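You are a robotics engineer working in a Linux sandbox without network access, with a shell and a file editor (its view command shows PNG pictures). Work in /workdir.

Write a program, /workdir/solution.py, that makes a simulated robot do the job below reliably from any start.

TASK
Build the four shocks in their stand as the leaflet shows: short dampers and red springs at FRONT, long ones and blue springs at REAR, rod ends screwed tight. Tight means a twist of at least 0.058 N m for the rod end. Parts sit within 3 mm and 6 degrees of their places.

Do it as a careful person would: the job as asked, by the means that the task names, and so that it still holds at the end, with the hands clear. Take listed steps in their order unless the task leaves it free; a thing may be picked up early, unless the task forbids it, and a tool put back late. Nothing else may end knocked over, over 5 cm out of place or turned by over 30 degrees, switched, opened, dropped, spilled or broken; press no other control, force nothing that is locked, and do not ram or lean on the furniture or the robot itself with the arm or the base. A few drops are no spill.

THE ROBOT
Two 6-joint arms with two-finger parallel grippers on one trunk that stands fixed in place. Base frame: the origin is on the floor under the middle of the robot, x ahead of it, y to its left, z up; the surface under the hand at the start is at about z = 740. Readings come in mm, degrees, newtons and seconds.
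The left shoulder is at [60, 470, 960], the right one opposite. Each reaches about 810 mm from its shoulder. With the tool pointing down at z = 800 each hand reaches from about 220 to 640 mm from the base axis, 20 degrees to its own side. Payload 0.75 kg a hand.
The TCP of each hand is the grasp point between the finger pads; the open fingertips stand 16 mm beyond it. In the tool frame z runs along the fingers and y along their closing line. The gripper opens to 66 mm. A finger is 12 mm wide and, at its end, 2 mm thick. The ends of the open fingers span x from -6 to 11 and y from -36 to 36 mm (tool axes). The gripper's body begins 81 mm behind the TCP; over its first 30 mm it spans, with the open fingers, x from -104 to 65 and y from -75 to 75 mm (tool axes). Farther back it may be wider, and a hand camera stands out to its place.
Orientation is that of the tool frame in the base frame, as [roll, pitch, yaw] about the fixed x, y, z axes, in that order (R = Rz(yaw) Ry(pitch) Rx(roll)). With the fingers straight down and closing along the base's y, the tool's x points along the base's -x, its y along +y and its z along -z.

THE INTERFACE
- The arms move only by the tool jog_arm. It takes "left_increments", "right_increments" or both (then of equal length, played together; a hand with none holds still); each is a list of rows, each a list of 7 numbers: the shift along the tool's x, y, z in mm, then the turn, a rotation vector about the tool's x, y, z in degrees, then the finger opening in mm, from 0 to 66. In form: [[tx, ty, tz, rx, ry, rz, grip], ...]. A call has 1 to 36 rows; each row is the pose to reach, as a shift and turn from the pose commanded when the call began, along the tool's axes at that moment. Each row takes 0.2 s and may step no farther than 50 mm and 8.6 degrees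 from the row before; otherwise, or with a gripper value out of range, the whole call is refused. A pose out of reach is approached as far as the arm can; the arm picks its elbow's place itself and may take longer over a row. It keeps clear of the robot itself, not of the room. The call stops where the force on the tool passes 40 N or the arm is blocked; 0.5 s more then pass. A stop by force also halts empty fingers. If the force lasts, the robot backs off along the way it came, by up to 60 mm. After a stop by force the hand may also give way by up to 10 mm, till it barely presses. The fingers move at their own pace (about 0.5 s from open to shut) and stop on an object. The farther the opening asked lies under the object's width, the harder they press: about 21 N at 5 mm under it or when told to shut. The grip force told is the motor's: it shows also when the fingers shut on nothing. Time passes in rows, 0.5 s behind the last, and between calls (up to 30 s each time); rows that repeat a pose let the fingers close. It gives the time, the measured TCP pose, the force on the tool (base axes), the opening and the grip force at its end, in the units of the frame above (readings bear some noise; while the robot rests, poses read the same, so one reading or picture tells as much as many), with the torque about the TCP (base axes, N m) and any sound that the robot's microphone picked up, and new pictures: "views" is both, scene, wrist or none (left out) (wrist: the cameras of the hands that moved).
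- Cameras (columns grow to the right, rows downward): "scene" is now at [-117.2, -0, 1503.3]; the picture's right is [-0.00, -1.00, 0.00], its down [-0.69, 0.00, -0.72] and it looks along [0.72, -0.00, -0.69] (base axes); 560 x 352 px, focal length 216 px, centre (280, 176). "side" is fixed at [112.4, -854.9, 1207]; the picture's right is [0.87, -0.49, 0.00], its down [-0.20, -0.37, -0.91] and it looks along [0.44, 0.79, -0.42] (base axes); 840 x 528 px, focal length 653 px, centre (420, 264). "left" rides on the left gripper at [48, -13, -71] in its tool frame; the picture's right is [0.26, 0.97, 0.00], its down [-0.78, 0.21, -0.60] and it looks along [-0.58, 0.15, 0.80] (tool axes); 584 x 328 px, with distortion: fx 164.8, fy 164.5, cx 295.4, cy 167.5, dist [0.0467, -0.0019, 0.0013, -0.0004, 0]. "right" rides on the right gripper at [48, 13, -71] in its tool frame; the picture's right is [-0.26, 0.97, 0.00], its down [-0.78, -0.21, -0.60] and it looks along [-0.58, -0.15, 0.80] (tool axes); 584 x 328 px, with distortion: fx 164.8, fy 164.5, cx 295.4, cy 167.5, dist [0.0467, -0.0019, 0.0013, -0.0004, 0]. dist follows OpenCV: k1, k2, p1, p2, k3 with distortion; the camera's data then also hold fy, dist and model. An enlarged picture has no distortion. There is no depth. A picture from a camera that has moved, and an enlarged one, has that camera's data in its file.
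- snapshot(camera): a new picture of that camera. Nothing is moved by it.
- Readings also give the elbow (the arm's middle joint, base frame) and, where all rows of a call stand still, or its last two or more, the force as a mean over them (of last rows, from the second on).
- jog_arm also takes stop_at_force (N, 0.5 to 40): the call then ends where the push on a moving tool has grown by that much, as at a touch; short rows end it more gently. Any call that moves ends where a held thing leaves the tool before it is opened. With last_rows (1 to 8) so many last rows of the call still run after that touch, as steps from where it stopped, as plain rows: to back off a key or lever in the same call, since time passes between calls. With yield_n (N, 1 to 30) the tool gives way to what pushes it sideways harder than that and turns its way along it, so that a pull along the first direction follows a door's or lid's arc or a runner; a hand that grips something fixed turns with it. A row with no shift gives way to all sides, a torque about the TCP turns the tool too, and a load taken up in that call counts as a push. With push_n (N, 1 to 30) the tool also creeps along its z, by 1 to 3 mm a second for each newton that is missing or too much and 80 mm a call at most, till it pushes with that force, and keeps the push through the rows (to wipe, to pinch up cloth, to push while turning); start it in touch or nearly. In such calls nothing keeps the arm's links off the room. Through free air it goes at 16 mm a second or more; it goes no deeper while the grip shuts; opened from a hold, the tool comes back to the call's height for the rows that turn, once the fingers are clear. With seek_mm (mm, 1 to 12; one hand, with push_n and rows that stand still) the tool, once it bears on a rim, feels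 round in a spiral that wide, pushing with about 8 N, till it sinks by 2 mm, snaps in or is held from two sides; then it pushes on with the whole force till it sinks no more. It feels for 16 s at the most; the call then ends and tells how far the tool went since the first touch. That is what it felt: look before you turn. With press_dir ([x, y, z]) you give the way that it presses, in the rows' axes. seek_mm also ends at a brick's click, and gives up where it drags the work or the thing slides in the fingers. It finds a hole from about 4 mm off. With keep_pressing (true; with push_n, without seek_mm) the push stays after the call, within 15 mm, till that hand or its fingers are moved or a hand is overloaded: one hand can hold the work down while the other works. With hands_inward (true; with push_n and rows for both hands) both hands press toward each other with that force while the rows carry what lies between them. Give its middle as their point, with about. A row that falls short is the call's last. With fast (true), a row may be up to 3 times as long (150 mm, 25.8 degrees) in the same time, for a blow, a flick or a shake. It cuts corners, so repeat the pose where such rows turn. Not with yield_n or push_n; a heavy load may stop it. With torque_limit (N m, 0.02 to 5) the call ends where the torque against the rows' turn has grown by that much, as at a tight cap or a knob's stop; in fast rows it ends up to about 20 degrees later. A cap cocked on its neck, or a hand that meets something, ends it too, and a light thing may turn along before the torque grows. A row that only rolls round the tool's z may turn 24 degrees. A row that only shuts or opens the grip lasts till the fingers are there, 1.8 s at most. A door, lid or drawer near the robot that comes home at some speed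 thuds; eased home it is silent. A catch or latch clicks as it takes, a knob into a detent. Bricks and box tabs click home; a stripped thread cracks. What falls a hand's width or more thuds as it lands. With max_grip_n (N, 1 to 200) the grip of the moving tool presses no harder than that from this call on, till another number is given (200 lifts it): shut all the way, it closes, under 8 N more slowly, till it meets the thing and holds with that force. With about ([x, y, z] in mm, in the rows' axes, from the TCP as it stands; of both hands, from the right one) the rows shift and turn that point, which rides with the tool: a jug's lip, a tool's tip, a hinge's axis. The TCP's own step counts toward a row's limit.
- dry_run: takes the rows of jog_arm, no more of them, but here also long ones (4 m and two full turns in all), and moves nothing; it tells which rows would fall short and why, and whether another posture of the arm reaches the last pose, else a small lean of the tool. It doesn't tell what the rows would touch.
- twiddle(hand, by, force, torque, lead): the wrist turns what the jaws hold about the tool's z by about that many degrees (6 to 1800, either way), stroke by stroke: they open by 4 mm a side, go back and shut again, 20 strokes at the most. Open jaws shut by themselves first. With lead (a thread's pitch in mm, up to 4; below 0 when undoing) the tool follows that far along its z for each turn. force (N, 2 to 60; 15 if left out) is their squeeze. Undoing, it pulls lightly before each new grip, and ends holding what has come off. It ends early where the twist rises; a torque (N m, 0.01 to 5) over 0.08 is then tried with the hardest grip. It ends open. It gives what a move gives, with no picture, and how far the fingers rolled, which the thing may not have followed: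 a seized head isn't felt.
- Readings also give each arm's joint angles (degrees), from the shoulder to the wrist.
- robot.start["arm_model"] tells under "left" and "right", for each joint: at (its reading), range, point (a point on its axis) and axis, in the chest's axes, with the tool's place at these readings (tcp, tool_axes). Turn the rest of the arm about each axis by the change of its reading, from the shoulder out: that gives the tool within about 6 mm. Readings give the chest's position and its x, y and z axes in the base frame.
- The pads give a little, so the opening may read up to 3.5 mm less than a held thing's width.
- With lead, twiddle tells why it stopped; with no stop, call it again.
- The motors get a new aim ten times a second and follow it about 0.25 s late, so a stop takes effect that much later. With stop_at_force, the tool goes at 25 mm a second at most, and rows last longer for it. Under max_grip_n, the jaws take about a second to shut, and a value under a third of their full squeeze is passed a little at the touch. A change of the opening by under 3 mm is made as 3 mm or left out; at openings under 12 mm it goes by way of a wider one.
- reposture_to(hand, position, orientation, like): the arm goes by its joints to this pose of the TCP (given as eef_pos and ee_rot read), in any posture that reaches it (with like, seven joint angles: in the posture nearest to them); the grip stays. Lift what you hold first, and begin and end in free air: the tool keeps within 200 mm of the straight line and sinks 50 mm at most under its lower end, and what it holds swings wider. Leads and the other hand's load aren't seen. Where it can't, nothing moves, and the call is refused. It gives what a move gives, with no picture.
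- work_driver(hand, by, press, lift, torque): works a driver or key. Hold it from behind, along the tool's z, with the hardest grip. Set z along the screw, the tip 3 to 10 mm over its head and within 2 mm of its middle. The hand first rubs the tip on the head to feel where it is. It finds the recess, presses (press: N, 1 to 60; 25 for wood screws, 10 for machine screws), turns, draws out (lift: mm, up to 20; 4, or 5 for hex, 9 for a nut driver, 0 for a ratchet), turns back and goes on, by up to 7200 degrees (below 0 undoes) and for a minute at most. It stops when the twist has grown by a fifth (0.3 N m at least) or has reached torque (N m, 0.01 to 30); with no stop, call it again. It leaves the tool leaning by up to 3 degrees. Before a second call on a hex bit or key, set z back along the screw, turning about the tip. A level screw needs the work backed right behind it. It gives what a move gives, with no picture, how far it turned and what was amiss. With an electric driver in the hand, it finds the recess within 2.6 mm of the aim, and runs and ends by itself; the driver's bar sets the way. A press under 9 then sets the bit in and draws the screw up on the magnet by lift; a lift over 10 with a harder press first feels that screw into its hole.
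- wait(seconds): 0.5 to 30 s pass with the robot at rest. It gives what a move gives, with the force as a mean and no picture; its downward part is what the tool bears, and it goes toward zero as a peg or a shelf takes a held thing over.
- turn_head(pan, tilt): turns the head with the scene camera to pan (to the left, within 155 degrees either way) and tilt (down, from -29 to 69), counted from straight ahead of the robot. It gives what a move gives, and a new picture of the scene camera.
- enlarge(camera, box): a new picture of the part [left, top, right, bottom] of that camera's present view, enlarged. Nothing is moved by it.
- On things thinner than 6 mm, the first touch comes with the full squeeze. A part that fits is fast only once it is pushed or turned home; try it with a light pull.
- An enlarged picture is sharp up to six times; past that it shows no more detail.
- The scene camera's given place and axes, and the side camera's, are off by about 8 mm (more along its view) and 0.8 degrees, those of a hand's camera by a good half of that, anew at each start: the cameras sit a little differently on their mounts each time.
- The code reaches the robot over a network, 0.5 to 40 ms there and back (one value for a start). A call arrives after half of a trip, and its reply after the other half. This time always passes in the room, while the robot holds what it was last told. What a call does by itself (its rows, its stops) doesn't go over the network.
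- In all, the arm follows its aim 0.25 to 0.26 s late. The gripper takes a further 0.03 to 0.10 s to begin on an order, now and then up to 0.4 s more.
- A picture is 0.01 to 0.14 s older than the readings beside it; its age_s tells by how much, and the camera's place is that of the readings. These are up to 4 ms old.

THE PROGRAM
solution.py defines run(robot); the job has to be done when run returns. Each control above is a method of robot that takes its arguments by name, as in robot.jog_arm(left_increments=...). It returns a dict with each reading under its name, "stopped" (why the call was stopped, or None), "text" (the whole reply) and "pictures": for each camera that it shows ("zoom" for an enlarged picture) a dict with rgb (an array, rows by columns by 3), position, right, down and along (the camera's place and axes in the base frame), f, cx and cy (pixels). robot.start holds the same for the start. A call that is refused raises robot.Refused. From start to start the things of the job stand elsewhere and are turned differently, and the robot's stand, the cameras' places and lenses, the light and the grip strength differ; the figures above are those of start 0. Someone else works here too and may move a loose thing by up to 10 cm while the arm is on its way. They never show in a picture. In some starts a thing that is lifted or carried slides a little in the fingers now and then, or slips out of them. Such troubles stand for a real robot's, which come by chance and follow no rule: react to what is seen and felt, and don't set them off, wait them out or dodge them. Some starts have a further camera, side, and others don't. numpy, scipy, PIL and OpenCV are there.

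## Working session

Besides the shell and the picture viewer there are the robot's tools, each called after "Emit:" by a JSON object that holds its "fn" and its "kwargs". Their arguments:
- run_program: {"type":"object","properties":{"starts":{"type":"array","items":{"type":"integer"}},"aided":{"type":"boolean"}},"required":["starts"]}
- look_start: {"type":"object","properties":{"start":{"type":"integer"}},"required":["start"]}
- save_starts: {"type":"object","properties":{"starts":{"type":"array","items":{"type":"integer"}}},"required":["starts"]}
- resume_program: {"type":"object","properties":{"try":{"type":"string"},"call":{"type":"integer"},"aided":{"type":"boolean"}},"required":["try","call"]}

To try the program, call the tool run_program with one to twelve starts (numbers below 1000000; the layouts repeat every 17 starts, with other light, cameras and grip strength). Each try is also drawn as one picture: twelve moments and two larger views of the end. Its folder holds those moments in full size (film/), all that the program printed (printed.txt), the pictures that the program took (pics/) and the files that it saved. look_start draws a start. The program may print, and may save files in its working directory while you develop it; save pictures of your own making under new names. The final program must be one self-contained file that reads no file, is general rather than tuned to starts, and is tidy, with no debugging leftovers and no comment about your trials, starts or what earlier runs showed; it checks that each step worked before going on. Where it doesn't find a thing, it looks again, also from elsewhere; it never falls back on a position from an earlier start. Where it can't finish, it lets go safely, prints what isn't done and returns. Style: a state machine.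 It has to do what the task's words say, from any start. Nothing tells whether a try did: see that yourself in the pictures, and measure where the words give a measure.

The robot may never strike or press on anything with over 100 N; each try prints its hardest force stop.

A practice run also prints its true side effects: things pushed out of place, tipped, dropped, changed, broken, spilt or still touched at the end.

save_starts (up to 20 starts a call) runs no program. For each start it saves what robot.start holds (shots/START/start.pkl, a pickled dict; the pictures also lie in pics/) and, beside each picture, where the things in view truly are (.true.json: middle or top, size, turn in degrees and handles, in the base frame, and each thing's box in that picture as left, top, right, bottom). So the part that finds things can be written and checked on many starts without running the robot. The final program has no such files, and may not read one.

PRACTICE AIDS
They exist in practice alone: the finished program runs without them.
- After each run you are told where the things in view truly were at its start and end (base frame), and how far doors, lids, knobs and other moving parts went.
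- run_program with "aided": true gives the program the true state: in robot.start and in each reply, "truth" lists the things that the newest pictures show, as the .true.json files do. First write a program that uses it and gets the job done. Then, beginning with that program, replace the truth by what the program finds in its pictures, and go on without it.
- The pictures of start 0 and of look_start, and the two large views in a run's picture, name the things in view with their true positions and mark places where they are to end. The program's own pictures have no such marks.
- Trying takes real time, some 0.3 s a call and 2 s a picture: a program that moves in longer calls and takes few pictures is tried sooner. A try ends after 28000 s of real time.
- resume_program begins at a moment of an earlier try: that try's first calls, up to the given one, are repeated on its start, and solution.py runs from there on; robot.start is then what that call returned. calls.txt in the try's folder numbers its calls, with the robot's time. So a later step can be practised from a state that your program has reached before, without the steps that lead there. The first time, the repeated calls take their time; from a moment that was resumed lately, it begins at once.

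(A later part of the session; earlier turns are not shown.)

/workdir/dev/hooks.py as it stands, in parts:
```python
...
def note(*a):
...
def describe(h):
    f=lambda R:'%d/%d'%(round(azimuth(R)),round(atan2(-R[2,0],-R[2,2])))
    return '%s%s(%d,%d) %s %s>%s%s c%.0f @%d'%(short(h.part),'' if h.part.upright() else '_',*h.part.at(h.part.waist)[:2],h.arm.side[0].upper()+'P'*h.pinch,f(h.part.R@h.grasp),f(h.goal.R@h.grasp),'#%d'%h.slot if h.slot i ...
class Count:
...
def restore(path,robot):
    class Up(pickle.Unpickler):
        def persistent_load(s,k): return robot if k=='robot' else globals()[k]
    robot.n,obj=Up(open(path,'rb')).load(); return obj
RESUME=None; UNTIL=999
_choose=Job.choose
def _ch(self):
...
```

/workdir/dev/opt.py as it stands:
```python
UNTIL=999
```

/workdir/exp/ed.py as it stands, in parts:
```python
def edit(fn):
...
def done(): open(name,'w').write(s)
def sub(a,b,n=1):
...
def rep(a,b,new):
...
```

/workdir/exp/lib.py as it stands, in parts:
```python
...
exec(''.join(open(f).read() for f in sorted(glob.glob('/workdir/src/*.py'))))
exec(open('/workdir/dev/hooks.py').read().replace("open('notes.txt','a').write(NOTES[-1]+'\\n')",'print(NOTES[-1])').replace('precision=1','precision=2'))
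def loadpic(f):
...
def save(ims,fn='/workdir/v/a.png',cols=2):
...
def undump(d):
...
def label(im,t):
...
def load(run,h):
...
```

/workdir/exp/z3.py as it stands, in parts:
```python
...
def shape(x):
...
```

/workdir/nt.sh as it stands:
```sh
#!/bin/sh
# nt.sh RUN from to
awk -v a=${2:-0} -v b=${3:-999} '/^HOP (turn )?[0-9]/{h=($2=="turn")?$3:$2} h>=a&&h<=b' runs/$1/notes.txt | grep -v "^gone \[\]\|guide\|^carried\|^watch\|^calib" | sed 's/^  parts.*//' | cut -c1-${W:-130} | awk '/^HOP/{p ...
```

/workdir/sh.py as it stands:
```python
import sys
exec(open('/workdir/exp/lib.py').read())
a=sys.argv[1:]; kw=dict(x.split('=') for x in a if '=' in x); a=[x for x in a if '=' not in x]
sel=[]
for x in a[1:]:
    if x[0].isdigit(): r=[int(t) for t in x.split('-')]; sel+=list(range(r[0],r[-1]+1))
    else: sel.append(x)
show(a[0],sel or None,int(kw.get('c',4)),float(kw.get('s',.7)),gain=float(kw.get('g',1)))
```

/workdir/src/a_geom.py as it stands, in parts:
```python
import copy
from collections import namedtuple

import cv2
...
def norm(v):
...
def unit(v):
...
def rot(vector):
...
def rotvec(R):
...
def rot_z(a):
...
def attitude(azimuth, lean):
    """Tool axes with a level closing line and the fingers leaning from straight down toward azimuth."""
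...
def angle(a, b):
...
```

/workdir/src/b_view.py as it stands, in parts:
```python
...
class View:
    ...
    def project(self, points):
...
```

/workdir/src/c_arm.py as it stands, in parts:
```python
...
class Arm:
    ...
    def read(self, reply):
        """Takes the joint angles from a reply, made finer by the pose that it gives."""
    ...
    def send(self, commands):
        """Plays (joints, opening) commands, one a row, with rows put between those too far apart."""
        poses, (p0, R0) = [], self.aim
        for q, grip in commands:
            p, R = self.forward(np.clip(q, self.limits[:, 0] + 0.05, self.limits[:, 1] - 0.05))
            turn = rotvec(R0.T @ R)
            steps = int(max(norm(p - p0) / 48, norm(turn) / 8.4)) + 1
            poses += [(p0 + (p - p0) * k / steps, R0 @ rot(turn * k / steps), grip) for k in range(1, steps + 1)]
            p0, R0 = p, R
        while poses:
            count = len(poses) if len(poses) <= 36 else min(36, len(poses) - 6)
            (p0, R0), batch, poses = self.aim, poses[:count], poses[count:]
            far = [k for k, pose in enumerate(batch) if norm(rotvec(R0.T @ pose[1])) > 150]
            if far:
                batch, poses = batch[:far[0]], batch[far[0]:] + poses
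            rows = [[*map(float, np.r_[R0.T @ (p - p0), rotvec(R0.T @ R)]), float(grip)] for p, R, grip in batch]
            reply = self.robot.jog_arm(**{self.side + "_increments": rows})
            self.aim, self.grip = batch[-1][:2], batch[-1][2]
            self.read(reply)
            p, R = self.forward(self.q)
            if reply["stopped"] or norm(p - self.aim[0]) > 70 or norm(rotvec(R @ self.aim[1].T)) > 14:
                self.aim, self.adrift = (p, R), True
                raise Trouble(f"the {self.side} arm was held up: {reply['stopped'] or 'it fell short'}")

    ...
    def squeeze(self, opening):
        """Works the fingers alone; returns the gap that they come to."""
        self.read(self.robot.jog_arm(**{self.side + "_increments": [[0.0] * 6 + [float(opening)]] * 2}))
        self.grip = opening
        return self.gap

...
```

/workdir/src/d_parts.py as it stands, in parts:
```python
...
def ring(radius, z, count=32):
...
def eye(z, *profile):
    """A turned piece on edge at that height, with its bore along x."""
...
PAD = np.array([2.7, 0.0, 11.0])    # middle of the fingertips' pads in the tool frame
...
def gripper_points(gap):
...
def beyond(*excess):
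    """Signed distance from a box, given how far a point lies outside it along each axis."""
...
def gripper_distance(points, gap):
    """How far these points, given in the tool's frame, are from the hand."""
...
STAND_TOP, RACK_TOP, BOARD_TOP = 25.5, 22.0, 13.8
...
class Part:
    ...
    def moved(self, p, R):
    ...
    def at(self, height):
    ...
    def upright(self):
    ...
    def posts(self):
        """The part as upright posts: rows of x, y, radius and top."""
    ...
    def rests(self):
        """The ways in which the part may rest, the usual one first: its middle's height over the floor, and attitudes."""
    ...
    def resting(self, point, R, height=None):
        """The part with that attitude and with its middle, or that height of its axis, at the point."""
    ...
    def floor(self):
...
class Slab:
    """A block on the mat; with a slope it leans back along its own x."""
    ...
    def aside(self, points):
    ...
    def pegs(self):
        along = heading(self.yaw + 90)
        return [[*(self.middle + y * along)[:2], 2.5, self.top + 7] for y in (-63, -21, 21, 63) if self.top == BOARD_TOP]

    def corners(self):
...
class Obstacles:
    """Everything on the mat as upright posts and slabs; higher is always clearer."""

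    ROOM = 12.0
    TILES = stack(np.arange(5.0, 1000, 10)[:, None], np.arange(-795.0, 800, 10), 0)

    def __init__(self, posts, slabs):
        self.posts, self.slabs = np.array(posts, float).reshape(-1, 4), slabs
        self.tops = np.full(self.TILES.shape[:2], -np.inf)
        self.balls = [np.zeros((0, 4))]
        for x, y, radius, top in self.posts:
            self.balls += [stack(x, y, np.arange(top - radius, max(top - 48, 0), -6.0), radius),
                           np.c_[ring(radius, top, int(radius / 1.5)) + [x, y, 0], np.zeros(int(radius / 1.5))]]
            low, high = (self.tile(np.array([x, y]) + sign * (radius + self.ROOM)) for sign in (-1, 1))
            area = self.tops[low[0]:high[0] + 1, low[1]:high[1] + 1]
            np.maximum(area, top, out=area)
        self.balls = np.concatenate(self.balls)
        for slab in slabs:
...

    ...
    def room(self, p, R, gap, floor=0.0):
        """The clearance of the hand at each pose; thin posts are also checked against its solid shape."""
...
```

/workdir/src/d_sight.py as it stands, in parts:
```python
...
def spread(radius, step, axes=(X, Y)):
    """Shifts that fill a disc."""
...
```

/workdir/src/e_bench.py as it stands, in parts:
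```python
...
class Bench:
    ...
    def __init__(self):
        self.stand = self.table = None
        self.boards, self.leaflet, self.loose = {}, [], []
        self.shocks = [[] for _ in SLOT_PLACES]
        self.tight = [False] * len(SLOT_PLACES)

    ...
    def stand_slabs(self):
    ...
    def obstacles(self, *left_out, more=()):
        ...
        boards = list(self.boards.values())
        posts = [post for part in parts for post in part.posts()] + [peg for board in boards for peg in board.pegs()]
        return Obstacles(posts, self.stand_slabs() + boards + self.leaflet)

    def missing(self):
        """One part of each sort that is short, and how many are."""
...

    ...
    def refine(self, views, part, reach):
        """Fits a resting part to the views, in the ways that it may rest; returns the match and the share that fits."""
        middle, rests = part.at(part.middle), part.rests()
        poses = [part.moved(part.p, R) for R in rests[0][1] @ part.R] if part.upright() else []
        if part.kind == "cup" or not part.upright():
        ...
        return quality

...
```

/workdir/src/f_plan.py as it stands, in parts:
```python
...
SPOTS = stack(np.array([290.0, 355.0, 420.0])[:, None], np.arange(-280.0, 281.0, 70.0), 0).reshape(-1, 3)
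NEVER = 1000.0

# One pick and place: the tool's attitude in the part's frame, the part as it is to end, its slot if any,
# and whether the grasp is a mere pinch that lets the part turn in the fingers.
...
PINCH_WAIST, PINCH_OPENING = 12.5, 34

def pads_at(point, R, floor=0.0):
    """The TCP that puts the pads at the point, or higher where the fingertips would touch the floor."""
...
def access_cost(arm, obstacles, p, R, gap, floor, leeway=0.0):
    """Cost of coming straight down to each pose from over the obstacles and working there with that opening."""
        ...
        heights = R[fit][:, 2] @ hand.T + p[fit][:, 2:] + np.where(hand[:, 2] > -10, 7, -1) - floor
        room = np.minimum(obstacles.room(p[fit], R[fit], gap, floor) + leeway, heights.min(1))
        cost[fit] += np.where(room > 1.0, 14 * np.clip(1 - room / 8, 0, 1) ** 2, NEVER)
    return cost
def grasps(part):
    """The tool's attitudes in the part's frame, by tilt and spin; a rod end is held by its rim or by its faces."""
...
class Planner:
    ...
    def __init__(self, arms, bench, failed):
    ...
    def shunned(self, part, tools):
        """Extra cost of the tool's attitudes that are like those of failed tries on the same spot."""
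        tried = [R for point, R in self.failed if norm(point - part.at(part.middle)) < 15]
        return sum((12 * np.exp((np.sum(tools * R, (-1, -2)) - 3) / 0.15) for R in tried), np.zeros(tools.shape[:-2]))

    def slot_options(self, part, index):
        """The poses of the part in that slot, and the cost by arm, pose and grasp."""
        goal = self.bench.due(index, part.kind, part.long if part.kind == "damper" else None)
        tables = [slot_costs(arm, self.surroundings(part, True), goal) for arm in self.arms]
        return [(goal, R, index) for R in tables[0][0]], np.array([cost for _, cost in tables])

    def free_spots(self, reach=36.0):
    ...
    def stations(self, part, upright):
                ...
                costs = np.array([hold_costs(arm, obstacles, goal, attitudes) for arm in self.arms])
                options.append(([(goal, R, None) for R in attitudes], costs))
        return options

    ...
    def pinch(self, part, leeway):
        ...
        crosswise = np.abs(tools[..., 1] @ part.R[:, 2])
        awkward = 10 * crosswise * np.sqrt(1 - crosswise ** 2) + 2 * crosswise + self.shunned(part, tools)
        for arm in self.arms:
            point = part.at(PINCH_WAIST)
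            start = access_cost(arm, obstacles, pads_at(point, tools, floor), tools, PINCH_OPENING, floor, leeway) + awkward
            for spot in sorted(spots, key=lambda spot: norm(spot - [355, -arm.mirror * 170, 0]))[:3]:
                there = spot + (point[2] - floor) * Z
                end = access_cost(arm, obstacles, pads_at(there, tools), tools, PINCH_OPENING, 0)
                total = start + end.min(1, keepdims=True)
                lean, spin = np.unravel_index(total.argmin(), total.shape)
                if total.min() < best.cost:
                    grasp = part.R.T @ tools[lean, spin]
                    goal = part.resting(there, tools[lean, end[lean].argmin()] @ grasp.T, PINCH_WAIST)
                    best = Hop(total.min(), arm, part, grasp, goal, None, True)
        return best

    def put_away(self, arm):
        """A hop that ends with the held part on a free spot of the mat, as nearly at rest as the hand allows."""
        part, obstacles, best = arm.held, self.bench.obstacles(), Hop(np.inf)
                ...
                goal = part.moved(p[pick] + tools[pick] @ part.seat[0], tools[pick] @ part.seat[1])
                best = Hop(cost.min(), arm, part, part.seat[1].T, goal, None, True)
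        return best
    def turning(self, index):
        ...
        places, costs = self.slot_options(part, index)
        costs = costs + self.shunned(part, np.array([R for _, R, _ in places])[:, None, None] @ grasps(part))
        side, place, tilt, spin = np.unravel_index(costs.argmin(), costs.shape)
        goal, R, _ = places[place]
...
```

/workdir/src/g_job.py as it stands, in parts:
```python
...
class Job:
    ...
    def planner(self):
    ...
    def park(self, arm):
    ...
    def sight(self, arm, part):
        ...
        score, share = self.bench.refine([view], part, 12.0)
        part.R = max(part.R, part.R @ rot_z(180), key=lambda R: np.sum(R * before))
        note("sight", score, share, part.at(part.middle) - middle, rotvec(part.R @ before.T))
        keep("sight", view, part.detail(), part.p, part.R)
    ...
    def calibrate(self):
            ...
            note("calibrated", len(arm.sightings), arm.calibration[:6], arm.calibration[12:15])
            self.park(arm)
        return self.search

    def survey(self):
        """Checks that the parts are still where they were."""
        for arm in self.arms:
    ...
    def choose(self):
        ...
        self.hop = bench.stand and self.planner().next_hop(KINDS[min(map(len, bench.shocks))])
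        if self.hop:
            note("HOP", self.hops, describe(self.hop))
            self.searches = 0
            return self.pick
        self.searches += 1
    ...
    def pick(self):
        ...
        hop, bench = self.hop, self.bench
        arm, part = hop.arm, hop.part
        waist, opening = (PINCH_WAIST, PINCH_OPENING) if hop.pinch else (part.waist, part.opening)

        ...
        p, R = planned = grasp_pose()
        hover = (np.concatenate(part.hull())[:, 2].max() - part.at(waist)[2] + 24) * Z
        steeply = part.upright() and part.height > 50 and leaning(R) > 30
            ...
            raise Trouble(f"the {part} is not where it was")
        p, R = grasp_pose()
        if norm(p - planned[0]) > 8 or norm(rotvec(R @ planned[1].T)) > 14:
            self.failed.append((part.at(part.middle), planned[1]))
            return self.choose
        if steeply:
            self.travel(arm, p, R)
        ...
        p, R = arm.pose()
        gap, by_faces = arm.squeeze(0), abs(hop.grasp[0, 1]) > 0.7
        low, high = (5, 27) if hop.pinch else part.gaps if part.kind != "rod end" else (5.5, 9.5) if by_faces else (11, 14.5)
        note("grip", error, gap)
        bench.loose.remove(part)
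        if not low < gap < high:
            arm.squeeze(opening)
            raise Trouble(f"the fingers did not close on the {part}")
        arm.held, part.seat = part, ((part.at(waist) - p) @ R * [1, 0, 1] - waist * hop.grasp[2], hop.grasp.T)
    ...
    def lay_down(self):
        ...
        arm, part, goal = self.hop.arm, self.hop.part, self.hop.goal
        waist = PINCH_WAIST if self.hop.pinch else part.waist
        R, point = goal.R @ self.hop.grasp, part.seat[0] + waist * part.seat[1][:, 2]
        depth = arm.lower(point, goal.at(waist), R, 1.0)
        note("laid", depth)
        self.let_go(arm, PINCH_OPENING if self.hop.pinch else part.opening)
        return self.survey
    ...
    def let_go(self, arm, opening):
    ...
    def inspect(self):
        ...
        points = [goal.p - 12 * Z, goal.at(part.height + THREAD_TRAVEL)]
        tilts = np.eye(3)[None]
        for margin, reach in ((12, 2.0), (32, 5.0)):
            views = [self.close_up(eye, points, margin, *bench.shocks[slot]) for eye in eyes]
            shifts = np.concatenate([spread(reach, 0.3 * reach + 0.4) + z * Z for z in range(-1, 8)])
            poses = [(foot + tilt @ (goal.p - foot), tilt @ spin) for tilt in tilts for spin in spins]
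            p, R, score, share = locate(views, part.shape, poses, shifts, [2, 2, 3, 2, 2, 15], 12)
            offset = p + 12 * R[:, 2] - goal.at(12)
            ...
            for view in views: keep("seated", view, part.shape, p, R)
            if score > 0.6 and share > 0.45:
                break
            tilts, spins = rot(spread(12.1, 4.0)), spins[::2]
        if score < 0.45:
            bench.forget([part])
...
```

View /workdir/v/a.png

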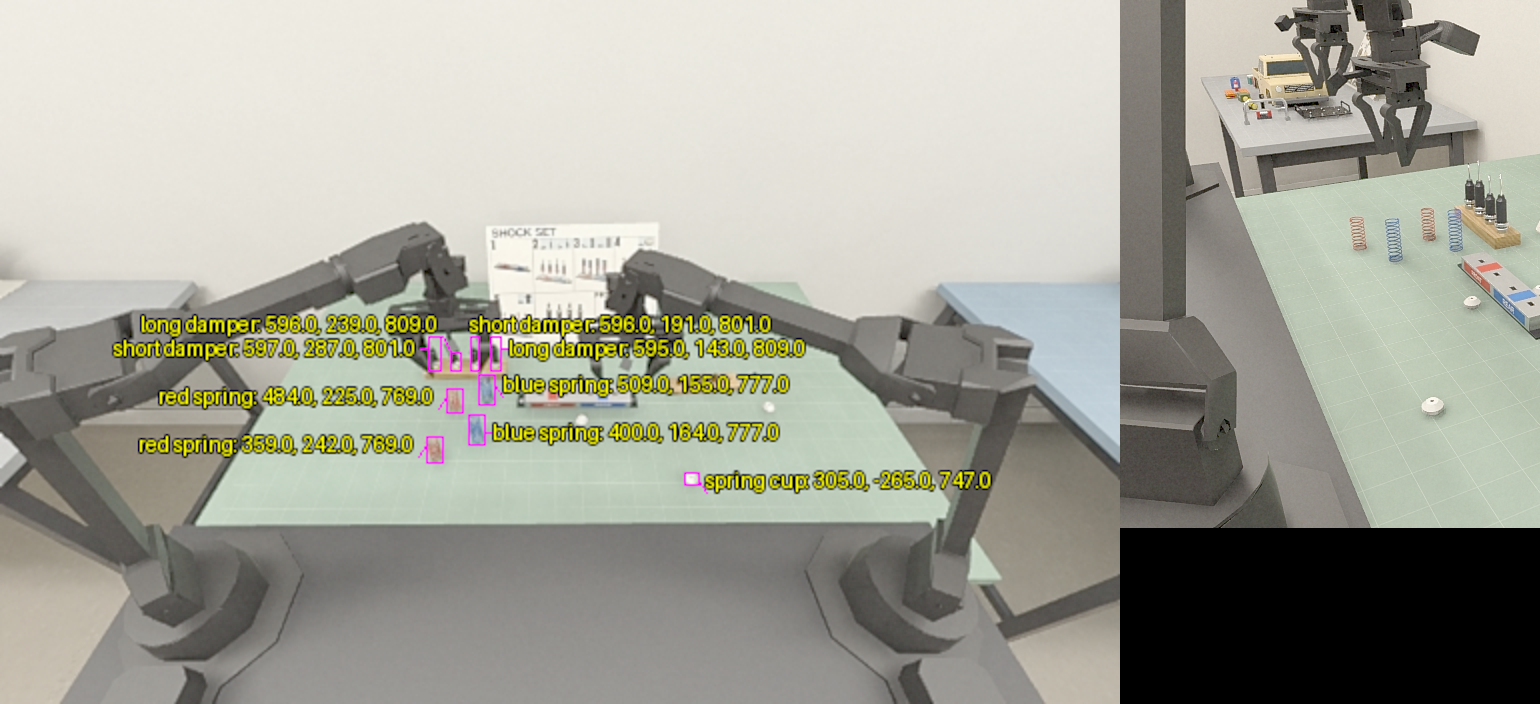

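```bash
cd /workdir; cat > /tmp/t.py <<'E'
exec(open('/workdir/exp/lib.py').read())
def clear(A,pt,az,lean,dz=0,dout=0):
    R=attitude(az,lean); p=np.array(pt,float)+[0,0,18.5+dz]-R@PAD+dout*unit((np.array(pt)-A.shoulder)*[1,1,0])
    pts=gripper_points(12)@R.T+p-A.calibration[12:15]
    d=beyond(pts[:,0]-187,pts[:,2]-93); k=d.argmin()
    return '%s %s %d/%d dz %d: %.0f at %s'%(A.side,pt,az,lean,dz,d[k],gripper_points(12)[k])
R,L=load('037_start12',27).arms
print(clear(R,(290,-140,0),-60,55,32,6),'stall'); print(clear(R,(290,-140,0),-60,55,0),'goal')
R,L=load('037_start3',34).arms
print(clear(L,(290,-140,0),-30,55,28,10),'stall'); print(clear(R,(355,-140,0),-60,55),'ok'); print(clear(L,(355,140,0),45,55),'ok'); print(clear(L,(289,0,0),-156,-40,-13),'fell short'); print(clear(L,(289,0,0),24,50,-13),'in the way');print(clear(R,(286,-214,0),53,0,-13),'force')
R,L=load('037_start6',24).arms
print(clear(R,(290,140,0),30,55,15,15),'stall')
R,L=load('037_start8',13).arms
print(clear(L,(290,-143,0),-106,35,-9),'ok');print(clear(L,(290,-143,0),-68,30,-9),'ok?');print(clear(L,(289,-70,0),-68,20,-9),'ok?')
R,L=load('037_start7',17).arms
print(clear(R,(290,-70,0),-45,55,18),'short'); print(clear(L,(290,-139,0),-60,30),'err 2.9');print(clear(L,(290,-139,0),-45,35),'in the way')
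E
python3 /tmp/t.py; ./nt.sh 037_start8 11 11;  ./nt.sh 037_start8 16 16; python3 sh.py 037_start3 h29_sight h30_sight h31_sight h18_sight h2_sight h36_sight c=3 s=.8
```

```text
right (290, -140, 0) -60/55 dz 32: -10 at [ 30. -76. -68.] stall
right (290, -140, 0) -60/55 dz 0: -28 at [  30.  -76. -108.] goal
left (290, -140, 0) -30/55 dz 28: -13 at [ 30. -76. -88.] stall
right (355, -140, 0) -60/55 dz 0: 41 at [  30.  -76. -108.] ok
left (355, 140, 0) 45/55 dz 0: 28 at [  28.   32. -196.] ok
left (289, 0, 0) -156/-40 dz -13: -63 at [-117.  -28. -112.] fell short
left (289, 0, 0) 24/50 dz -13: -26 at [  30.   76. -108.] in the way
right (286, -214, 0) 53/0 dz -13: 17 at [ 30.  76. -68.] force
right (290, 140, 0) 30/55 dz 15: -15 at [  30.   76. -108.] stall
left (290, -143, 0) -106/35 dz -9: 35 at [-40. -76. -68.] ok
left (290, -143, 0) -68/30 dz -9: 7 at [ 30. -76. -88.] ok?
left (289, -70, 0) -68/20 dz -9: 11 at [ 30. -76. -88.] ok?
right (290, -70, 0) -45/55 dz 18: -22 at [ 30. -76. -88.] short
left (290, -139, 0) -60/30 dz 0: -1 at [ 30. -76. -88.] err 2.9
left (290, -139, 0) -45/35 dz 0: -9 at [ 30. -76. -88.] in the way

HOP 11 c(290,-143) L -68/30>-45/30#2 c2 @647; sight 0.96 0.98 (-0.2,0.2,-0.1) (0,0,21.6); 

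HOP 16 c(289,-70) L -68/20>-38/20#0 c2 @858; sight 0.93 0.98 (-0.2,0.2,0.3) (0,0,-45.7); 
```

View /workdir/v/a.png

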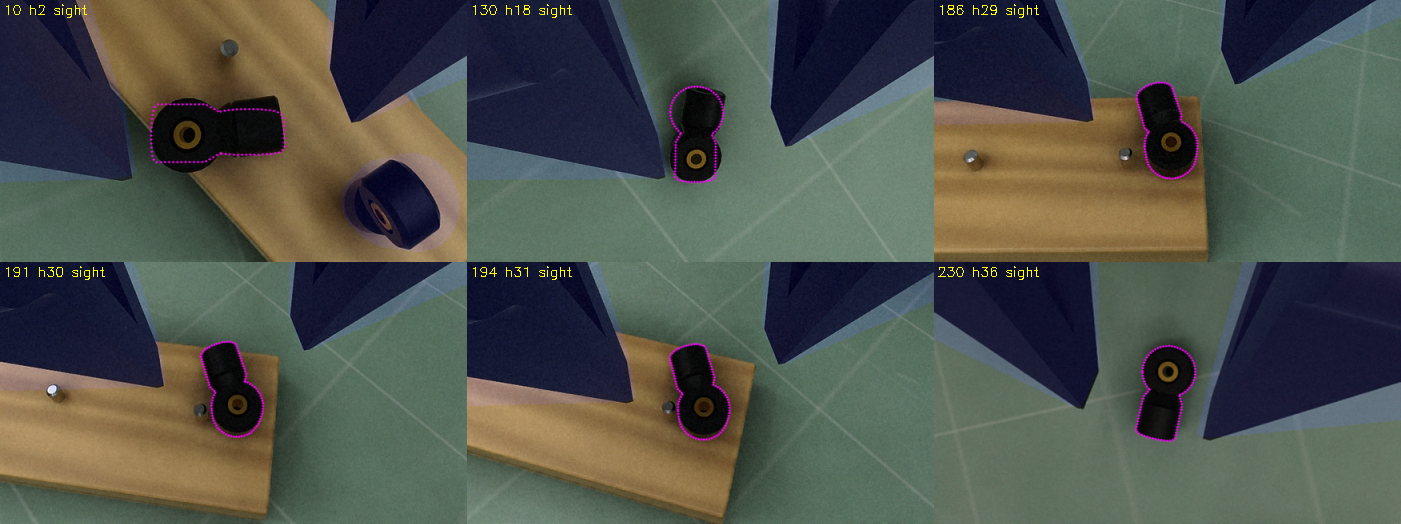

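```bash
cd /workdir; cat > /tmp/t.py <<'E'
exec(open('/workdir/exp/lib.py').read())
ims=[]
for run in ['037_start3','037_start6','037_start7','037_start9','037_start12','037_start8','036_start1','036_start4','036_start5']:
    P=pickle.load(open('/workdir/runs/%s/log.pkl'%run,'rb'))[0]; n=0
    for k,(d,pts,(p,R)) in P.items():
        if not k.endswith('sight') or n>=2: continue
        h=int(k.split()[1][1:])
        try: b=load(run,h).bench
        except IndexError: continue
        B=b.boards.get(BOARD_TOP)
        if B is None or B.aside(p)>0: continue
        v=undump(d); I=np.clip(v.rgb,0,255).astype(np.uint8).copy(); n+=1
        pts=np.concatenate([ring(1.7,z,12)+[x,y,0] for x,y,r,t in B.pegs() for z in (BOARD_TOP,t)]+[np.linspace(a,c,80) for a,c in [B.corners()[[i,j]] for i,j in ((4,5),(5,7),(7,6),(6,4))]])
        for u in v.project(pts): cv2.circle(I,tuple(np.clip(u*16,-1e6,1e6).astype(int).tolist()),12,(255,0,255),-1,cv2.LINE_AA,4)
        ims.append(label(cv2.resize(I[::-1,::-1],None,fx=.64,fy=.64,interpolation=cv2.INTER_AREA),run[4:]+' h%d %.0f %.0f'%(h,*B.half)))
save(ims[:16],cols=4)
E
python3 /tmp/t.py
```

```text
(no output)
```

View /workdir/v/a.png

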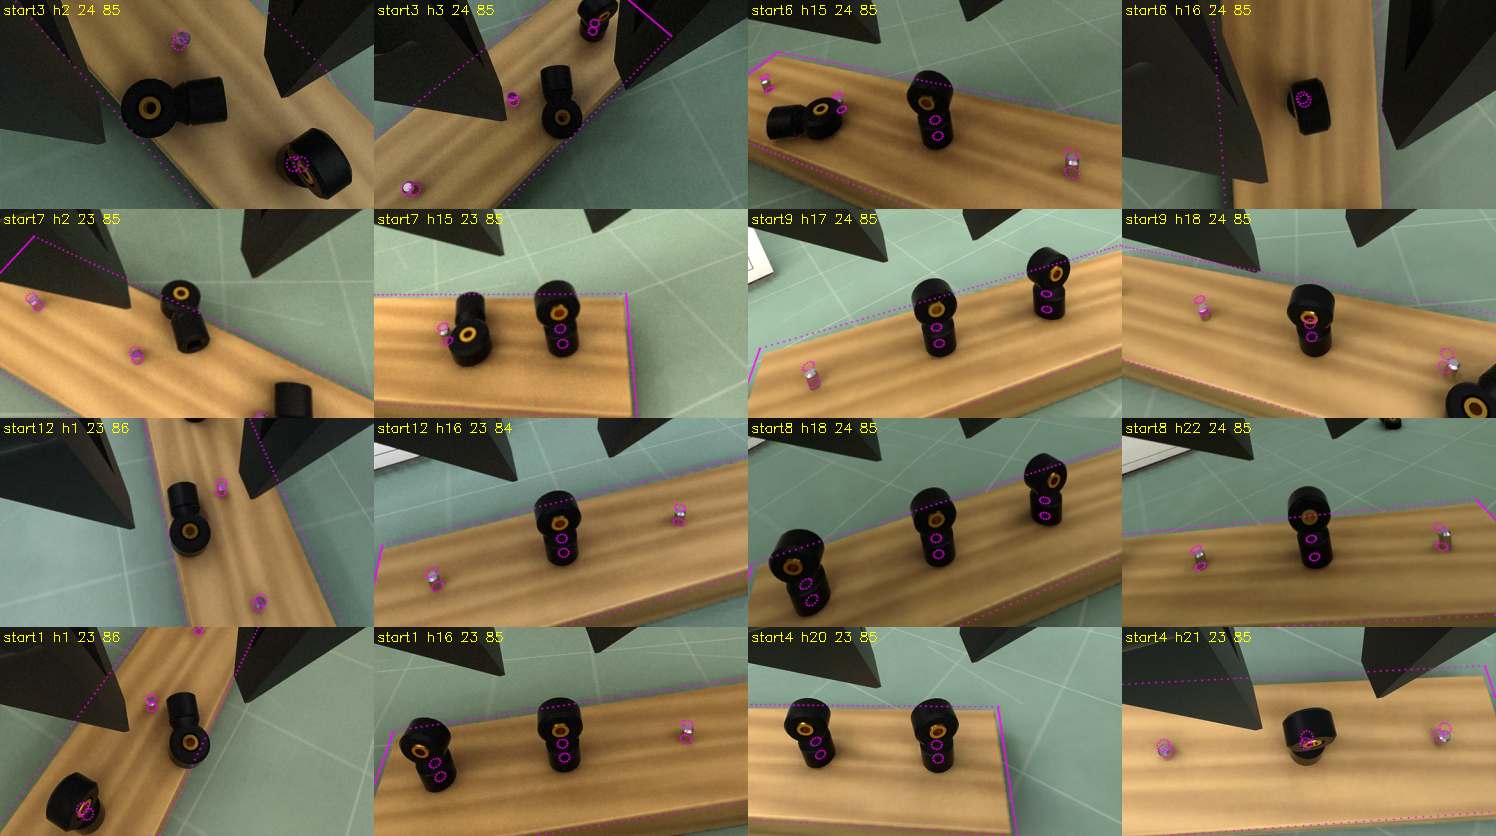

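```bash
cd /workdir; grep -h -A1 "^grip [0-9.]* 13\.[4-9]" runs/03[67]_*/notes.txt | grep -v "^--" | paste - - | cut -c1-60 | tr '\n' ';'
cat > /tmp/e.py <<'E'
exec(open('/workdir/exp/ed.py').read())
edit('c_arm.py')
sub('''rotvec(R0.T @ R)]), float(grip)]''','''rotvec(R0.T @ R)]), min(float(grip), 66.0)]''')
sub('''[[0.0] * 6 + [float(opening)]] * 2''','''[[0.0] * 6 + [min(float(opening), 66.0)]] * 2''')
done()
edit('d_parts.py')
sub('''        return [[*(self.middle + y * along)[:2], 2.5, self.top + 7] for y in (-63, -21, 21, 63) if self.top == BOARD_TOP]''',
'''        return [self.middle + y * along + (self.top + 6) * Z for y in (-63, -21, 21, 63) if self.top == BOARD_TOP]''')
sub('''    """Everything on the mat as upright posts and slabs; higher is always clearer."""

    ROOM = 12.0''','''    """Everything on the mat as upright posts, slabs and the tops of pegs; higher is always clearer."""

    ROOM, PEG = 12.0, 2.2''')
sub('''    def __init__(self, posts, slabs):
        self.posts, self.slabs = np.array(posts, float).reshape(-1, 4), slabs
''','''    def __init__(self, posts, slabs, pegs=()):
        self.posts, self.slabs, self.pegs = np.array(posts, float).reshape(-1, 4), slabs, np.reshape(pegs, (-1, 3))
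''')
s+='''
    def peg_room(self, p, R, gap):
        """The clearance of the pegs from the fingers and from the space that these sweep as they close."""
        local = (np.r_[self.pegs - 2 * Z, self.pegs - 5 * Z] - p[:, None]) @ R
        local[..., 1] = np.maximum(np.abs(local[..., 1]), gap / 2 + 1)
        return (gripper_distance(local, gap) - self.PEG).min(-1, initial=self.ROOM)
'''
done()
edit('e_bench.py')
sub('''self.boards, self.leaflet, self.loose = {}, [], []''','''self.boards, self.leaflet, self.deck, self.loose = {}, [], [], []''')
rep('''        posts = [post for part in parts for post in part.posts()] +''','''    def missing(''','''        pegs = [peg for board in boards for peg in board.pegs()
                if not any(part.upright() and norm((part.p - peg)[:2]) < 6 for part in self.loose)]
        return Obstacles([post for part in parts for post in part.posts()], self.stand_slabs() + boards + self.leaflet + self.deck, pegs)

''')
rep('''        middle, rests = part.at(part.middle), part.rests()
''','''        rolls = ''','''        middle, rests, small = part.at(part.middle), part.rests(), part.height < 30
        poses = [part.moved(part.p, R) for R in rests[0][1] @ part.R] if part.upright() else []
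        if small or not part.upright():
            ground = np.r_[middle[:2], self.floor(middle)]
            poses += [part.resting(ground + height * Z, R) for height, attitudes in rests[not small:] for R in attitudes
                      if small or angle(R[:, 2], part.R[:, 2]) < 50]
''')
done()
edit('f_plan.py')
rep('''# One pick and place:''','''def pads_at(''','''PINCH_OPENING = 34


class Hop(namedtuple("Hop", "cost arm part grasp goal slot pinch", defaults=[NEVER] + [None] * 6)):
    """One pick and place: the tool's attitude in the part's frame, the part as it is to end, and its slot if any.

    A pinch, given as the height on the part's axis, is a grasp that lets the part turn in the fingers.
    """

    def waist(self):
        return self.pinch or self.part.waist

    def opening(self):
        return PINCH_OPENING if self.pinch else self.part.opening

    def grasp_pose(self):
        R = self.part.R @ self.grasp
        return pads_at(self.part.at(self.waist()), R, self.part.floor()), R


''')
sub('''NEVER = 1000.0

PINCH''','''NEVER = 1000.0
PINCH''')
sub('''        room = np.minimum(obstacles.room(p[fit], R[fit], gap, floor) + leeway, heights.min(1))
''','''        room = np.min([obstacles.room(p[fit], R[fit], gap, floor) + leeway, heights.min(1),
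                       1.5 * obstacles.peg_room(p[fit], R[fit], gap) + leeway / 3], 0)
''')
sub('''        tried = [R for point, R in self.failed if norm(point - part.at(part.middle)) < 15]
        return sum((12 * np.exp((np.sum(tools * R, (-1, -2)) - 3) / 0.15) for R in tried), np.zeros(tools.shape[:-2]))
''','''        tried = [R for point, R in self.failed if norm(point - part.at(part.middle)) < 15]
        return sum((12 * np.exp((np.sum(tools * R, (-1, -2)) - 3) / 0.15) for R in tried), np.zeros(tools.shape[:-2]))

    def access(self, hop):
        """The cost of reaching the hop's grasp, with the part as it is known now."""
        p, R = hop.grasp_pose()
        return access_cost(hop.arm, self.bench.obstacles(hop.part), p[None], R[None], hop.opening(), hop.part.floor(), 3.0)[0]
''')
sub('''        return [(goal, R, index) for R in tables[0][0]], np.array([cost for _, cost in tables])
''','''        attitudes, costs = tables[0][0], np.array([cost for _, cost in tables])
        return [(goal, R, index) for R in attitudes], costs + self.shunned(goal, attitudes[:, None, None] @ grasps(goal))
''')
sub('''                options.append(([(goal, R, None) for R in attitudes], costs))
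''','''                costs += self.shunned(goal, attitudes[:, None, None] @ grasps(goal)) + 2 * (spot[0] < 300)
                options.append(([(goal, R, None) for R in attitudes], costs))
''')
sub('''        costs = costs + self.shunned(part, np.array([R for _, R, _ in places])[:, None, None] @ grasps(part))
''','')
rep('''        awkward = 10 * crosswise''','''    def put_away(''','''        awkward = 10 * crosswise * np.sqrt(1 - crosswise ** 2) + 2 * crosswise + self.shunned(part, tools)
        for arm, waist in itertools.product(self.arms, (12.5, 4.0, 19.0)):
            point = part.at(waist)
            start = access_cost(arm, obstacles, pads_at(point, tools, floor), tools, PINCH_OPENING, floor, leeway) + awkward
            start += (waist != 12.5) * (2 + NEVER * (crosswise > 0.4))
            for spot in sorted(spots, key=lambda spot: norm(spot - [365, -arm.mirror * 170, 0]))[:3 * (start.min() < best.cost)]:
                there = spot + (point[2] - floor) * Z
                end = access_cost(arm, obstacles, pads_at(there, tools), tools, PINCH_OPENING, 0)
                total = start + end.min(1, keepdims=True)
                lean, spin = np.unravel_index(total.argmin(), total.shape)
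                if total.min() < best.cost:
                    grasp = part.R.T @ tools[lean, spin]
                    goal = part.resting(there, tools[lean, end[lean].argmin()] @ grasp.T, waist)
                    best = Hop(total.min(), arm, part, grasp, goal, None, waist)
        return best

''')
sub('''part.seat[1].T, goal, None, True)''','''part.seat[1].T, goal, None, part.waist)''')
done()
edit('a_geom.py')
sub('import copy\n','import copy\nimport itertools\n')
done()
edit('g_job.py')
sub('''            self.park(arm)
        return self.search

    def survey''','''            self.park(arm)
        self.bench.deck = [Slab(np.mean([arm.calibration[12:15] for arm in self.arms], 0), 0, (190, 620), 96)]
        return self.search

    def survey''')
sub('''        part.R = max(part.R, part.R @ rot_z(180), key=lambda R: np.sum(R * before))
''','''        part.R = max(part.R @ rot_z(np.arange(0, 360, 1 if part.round else 180)), key=lambda R: np.sum(R * before))
''')
rep('''        arm, part = hop.arm, hop.part
        waist, opening =''','''        hover = (np''','''        arm, part, waist, opening = hop.arm, hop.part, hop.waist(), hop.opening()
        (p, R), access = hop.grasp_pose(), self.planner().access(hop)
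''')
sub('''        p, R = grasp_pose()
        if norm(p - planned[0]) > 8 or norm(rotvec(R @ planned[1].T)) > 14:
            self.failed.append((part.at(part.middle), planned[1]))
            return self.choose
''','''        (planned_p, planned_R), (p, R) = (p, R), hop.grasp_pose()
        if norm(p - planned_p) > 8 or norm(rotvec(R @ planned_R.T)) > 14:
            self.failed.append((part.at(part.middle), planned_R))
            return self.choose
        if self.planner().access(hop) > access + 5:
            return self.choose
''')
rep('''        gap, by_faces = arm.squeeze(0)''','''            arm.squeeze(opening)
            raise''','''        gap, by_faces = arm.squeeze(0), abs(hop.grasp[0, 1]) > 0.7
        gaps = [(5.5, 14.6), (21, 25.5)] if hop.pinch else [part.gaps] if part.kind != "rod end" else [(5.5, 10.5) if by_faces else (11, 14.6)]
        note("grip", error, gap)
        bench.loose.remove(part)
        if not any(low < gap < high for low, high in gaps):
''')
rep('''        waist = PINCH_WAIST if self.hop.pinch else part.waist
''','''        R, point =''','''        waist = self.hop.waist()
''')
sub('''        self.let_go(arm, PINCH_OPENING if self.hop.pinch else part.opening)''','''        self.let_go(arm, self.hop.opening())''')
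sub('''        for margin, reach in ((12, 2.0), (32, 5.0)):
            views =''','''        for margin, reach in ((12, 2.0), (12, 2.0), (32, 5.0)):
            self.robot.wait(seconds=8.0 if offset is not None else 2.0)
            views =''')
sub('''        tilts = np.eye(3)[None]
''','''        offset = None
''')
sub('''            poses = [(foot + tilt @ (goal.p - foot), tilt @ spin) for tilt in tilts for spin in spins]
''','''            poses = [(foot + tilt @ (goal.p - foot), tilt @ spin) for tilt in rot(spread(12.1 * (reach > 2), 4.0)) for spin in spins]
''')
sub('''            if score > 0.6 and share > 0.45:
                break
            tilts, spins = rot(spread(12.1, 4.0)), spins[::2]
''','''            if score > 0.75 and share > 0.6 and norm(offset[:2]) < 2:
                break
''')
sub('''        if self.hop:
            self.failed.append((self.hop.part.at(self.hop.part.middle), self.hop.part.R @ self.hop.grasp))
''','''        if self.hop:
            place = self.hop.goal if self.hop.arm.held else self.hop.part
            self.failed.append((place.at(place.middle), place.R @ self.hop.grasp))
''')
done()
s=open('/workdir/dev/hooks.py').read()
s=s.replace("'P'*h.pinch","('P%d'%h.pinch if h.pinch else '')")
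s=s.replace("robot.n,obj=Up(open(path,'rb')).load(); return obj","robot.n,obj=Up(open(path,'rb')).load()\n    if not getattr(obj.bench,'deck',0): obj.bench.deck=[Slab(np.mean([arm.calibration[12:15] for arm in obj.arms], 0), 0, (190, 620), 96)]\n    return obj")
open('/workdir/dev/hooks.py','w').write(s)
E
python3 /tmp/e.py; grep -n "PINCH_WAIST" src/*.py; echo "UNTIL=0" > dev/opt.py; ./build.sh dev/hooks.py dev/opt.py; cat exp/pl1.py; python3 -c "import solution"
```

```text
grip 0.81 13.8	carried 13.8;grip 0.92 13.8	carried 13.5;grip 0.86 13.5	carried 13.5;grip 0.88 13.9	carried 13.9;grip 0.50 13.9	carried 13.9;grip 0.88 13.7	STOPPED 2839 stopped in row 8 (left hand): th;grip 0.75 13.8	carried 13.8;grip 0.44 13.8	carried 13.5;grip 0.60 13.8	carried 13.8;exec(open('/workdir/exp/lib.py').read())
import time
def desc(h):
    tool=h.part.R@h.grasp; t2=h.goal.R@h.grasp
    f=lambda R:'%d/%d'%(round(atan2(-R[0,1],R[1,1])),round(atan2(R[2,0]*-1,-R[2,2])))
    return '%s%s(%d,%d)%s %s>%s%s c%.0f'%({'damper':'d','spring':'s','cup':'c','rod end':'e'}[h.part.kind].upper() if h.part.long else {'damper':'d','spring':'s','cup':'c','rod end':'e'}[h.part.kind],'' if h.part.upright() else '_',*h.part.p[:2],h.arm.side[0].upper()+'P'*h.pinch,f(tool),f(t2),'#%d'%h.slot if h.slot is not None else '(%d,%d)'%tuple(h.goal.at(h.goal.waist)[:2]),h.cost)
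for n in map(int,sys.argv[1:]):
    B,cal=pickle.load(open('/tmp/bench%d.pkl'%n,'rb')); r=FakeRobot(n); arms=[Arm(r,'right'),Arm(r,'left')]
    for A,c in zip(arms,cal): A.calibration=c
    t=time.time(); out=[]
    for k in range(45):
        left=[len(s) for s in B.shocks]
        if min(left)==4: break
        kind=KINDS[min(left)]; h=Planner(arms,B,[]).next_hop(kind)
        if h is None: out.append('STUCK %s'%[(str(p),p.p.round()) for p in B.loose if p.kind==kind]); break
        out.append(desc(h)); P=h.part; P.p,P.R=h.goal.p,h.goal.R
        if h.slot is not None and h.slot in B.wanting(P): B.loose.remove(P); B.shocks[h.slot].append(P)
    print(n,len(out),'%.0fs'%(time.time()-t),' | '.join(o for o in out if os.environ.get('ALL') or not o[-2]=='c'))
```

```bash
cd /workdir && ls && wc -l src/*.py dev/*.py && cat dev/opt.py build.sh
```

```text
__pycache__
build.sh
dev
exp
keep
mont.py
nt.sh
pics
runs
sh.py
shots
solution.py
src
start0
v
   100 src/a_geom.py
   244 src/b_view.py
   431 src/c_arm.py
   252 src/d_parts.py
   151 src/d_sight.py
   209 src/e_bench.py
   252 src/f_plan.py
   450 src/g_job.py
    59 dev/common.py
    70 dev/hooks.py
    60 dev/ops.py
     1 dev/opt.py
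    34 dev/t1.py
    14 dev/t10.py
    11 dev/t11.py
    16 dev/t12.py
     7 dev/t13.py
    19 dev/t14.py
    44 dev/t2.py
    23 dev/t3.py
    34 dev/t4.py
    13 dev/t5.py
    18 dev/t5b.py
    11 dev/t6.py
    11 dev/t7.py
    12 dev/t8.py
    22 dev/t9.py
  2568 total
UNTIL=0
#!/bin/bash
# build.sh [dev files...]: library + given dev files -> solution.py
cat src/*.py "$@" > solution.py; python3 -m py_compile solution.py
```

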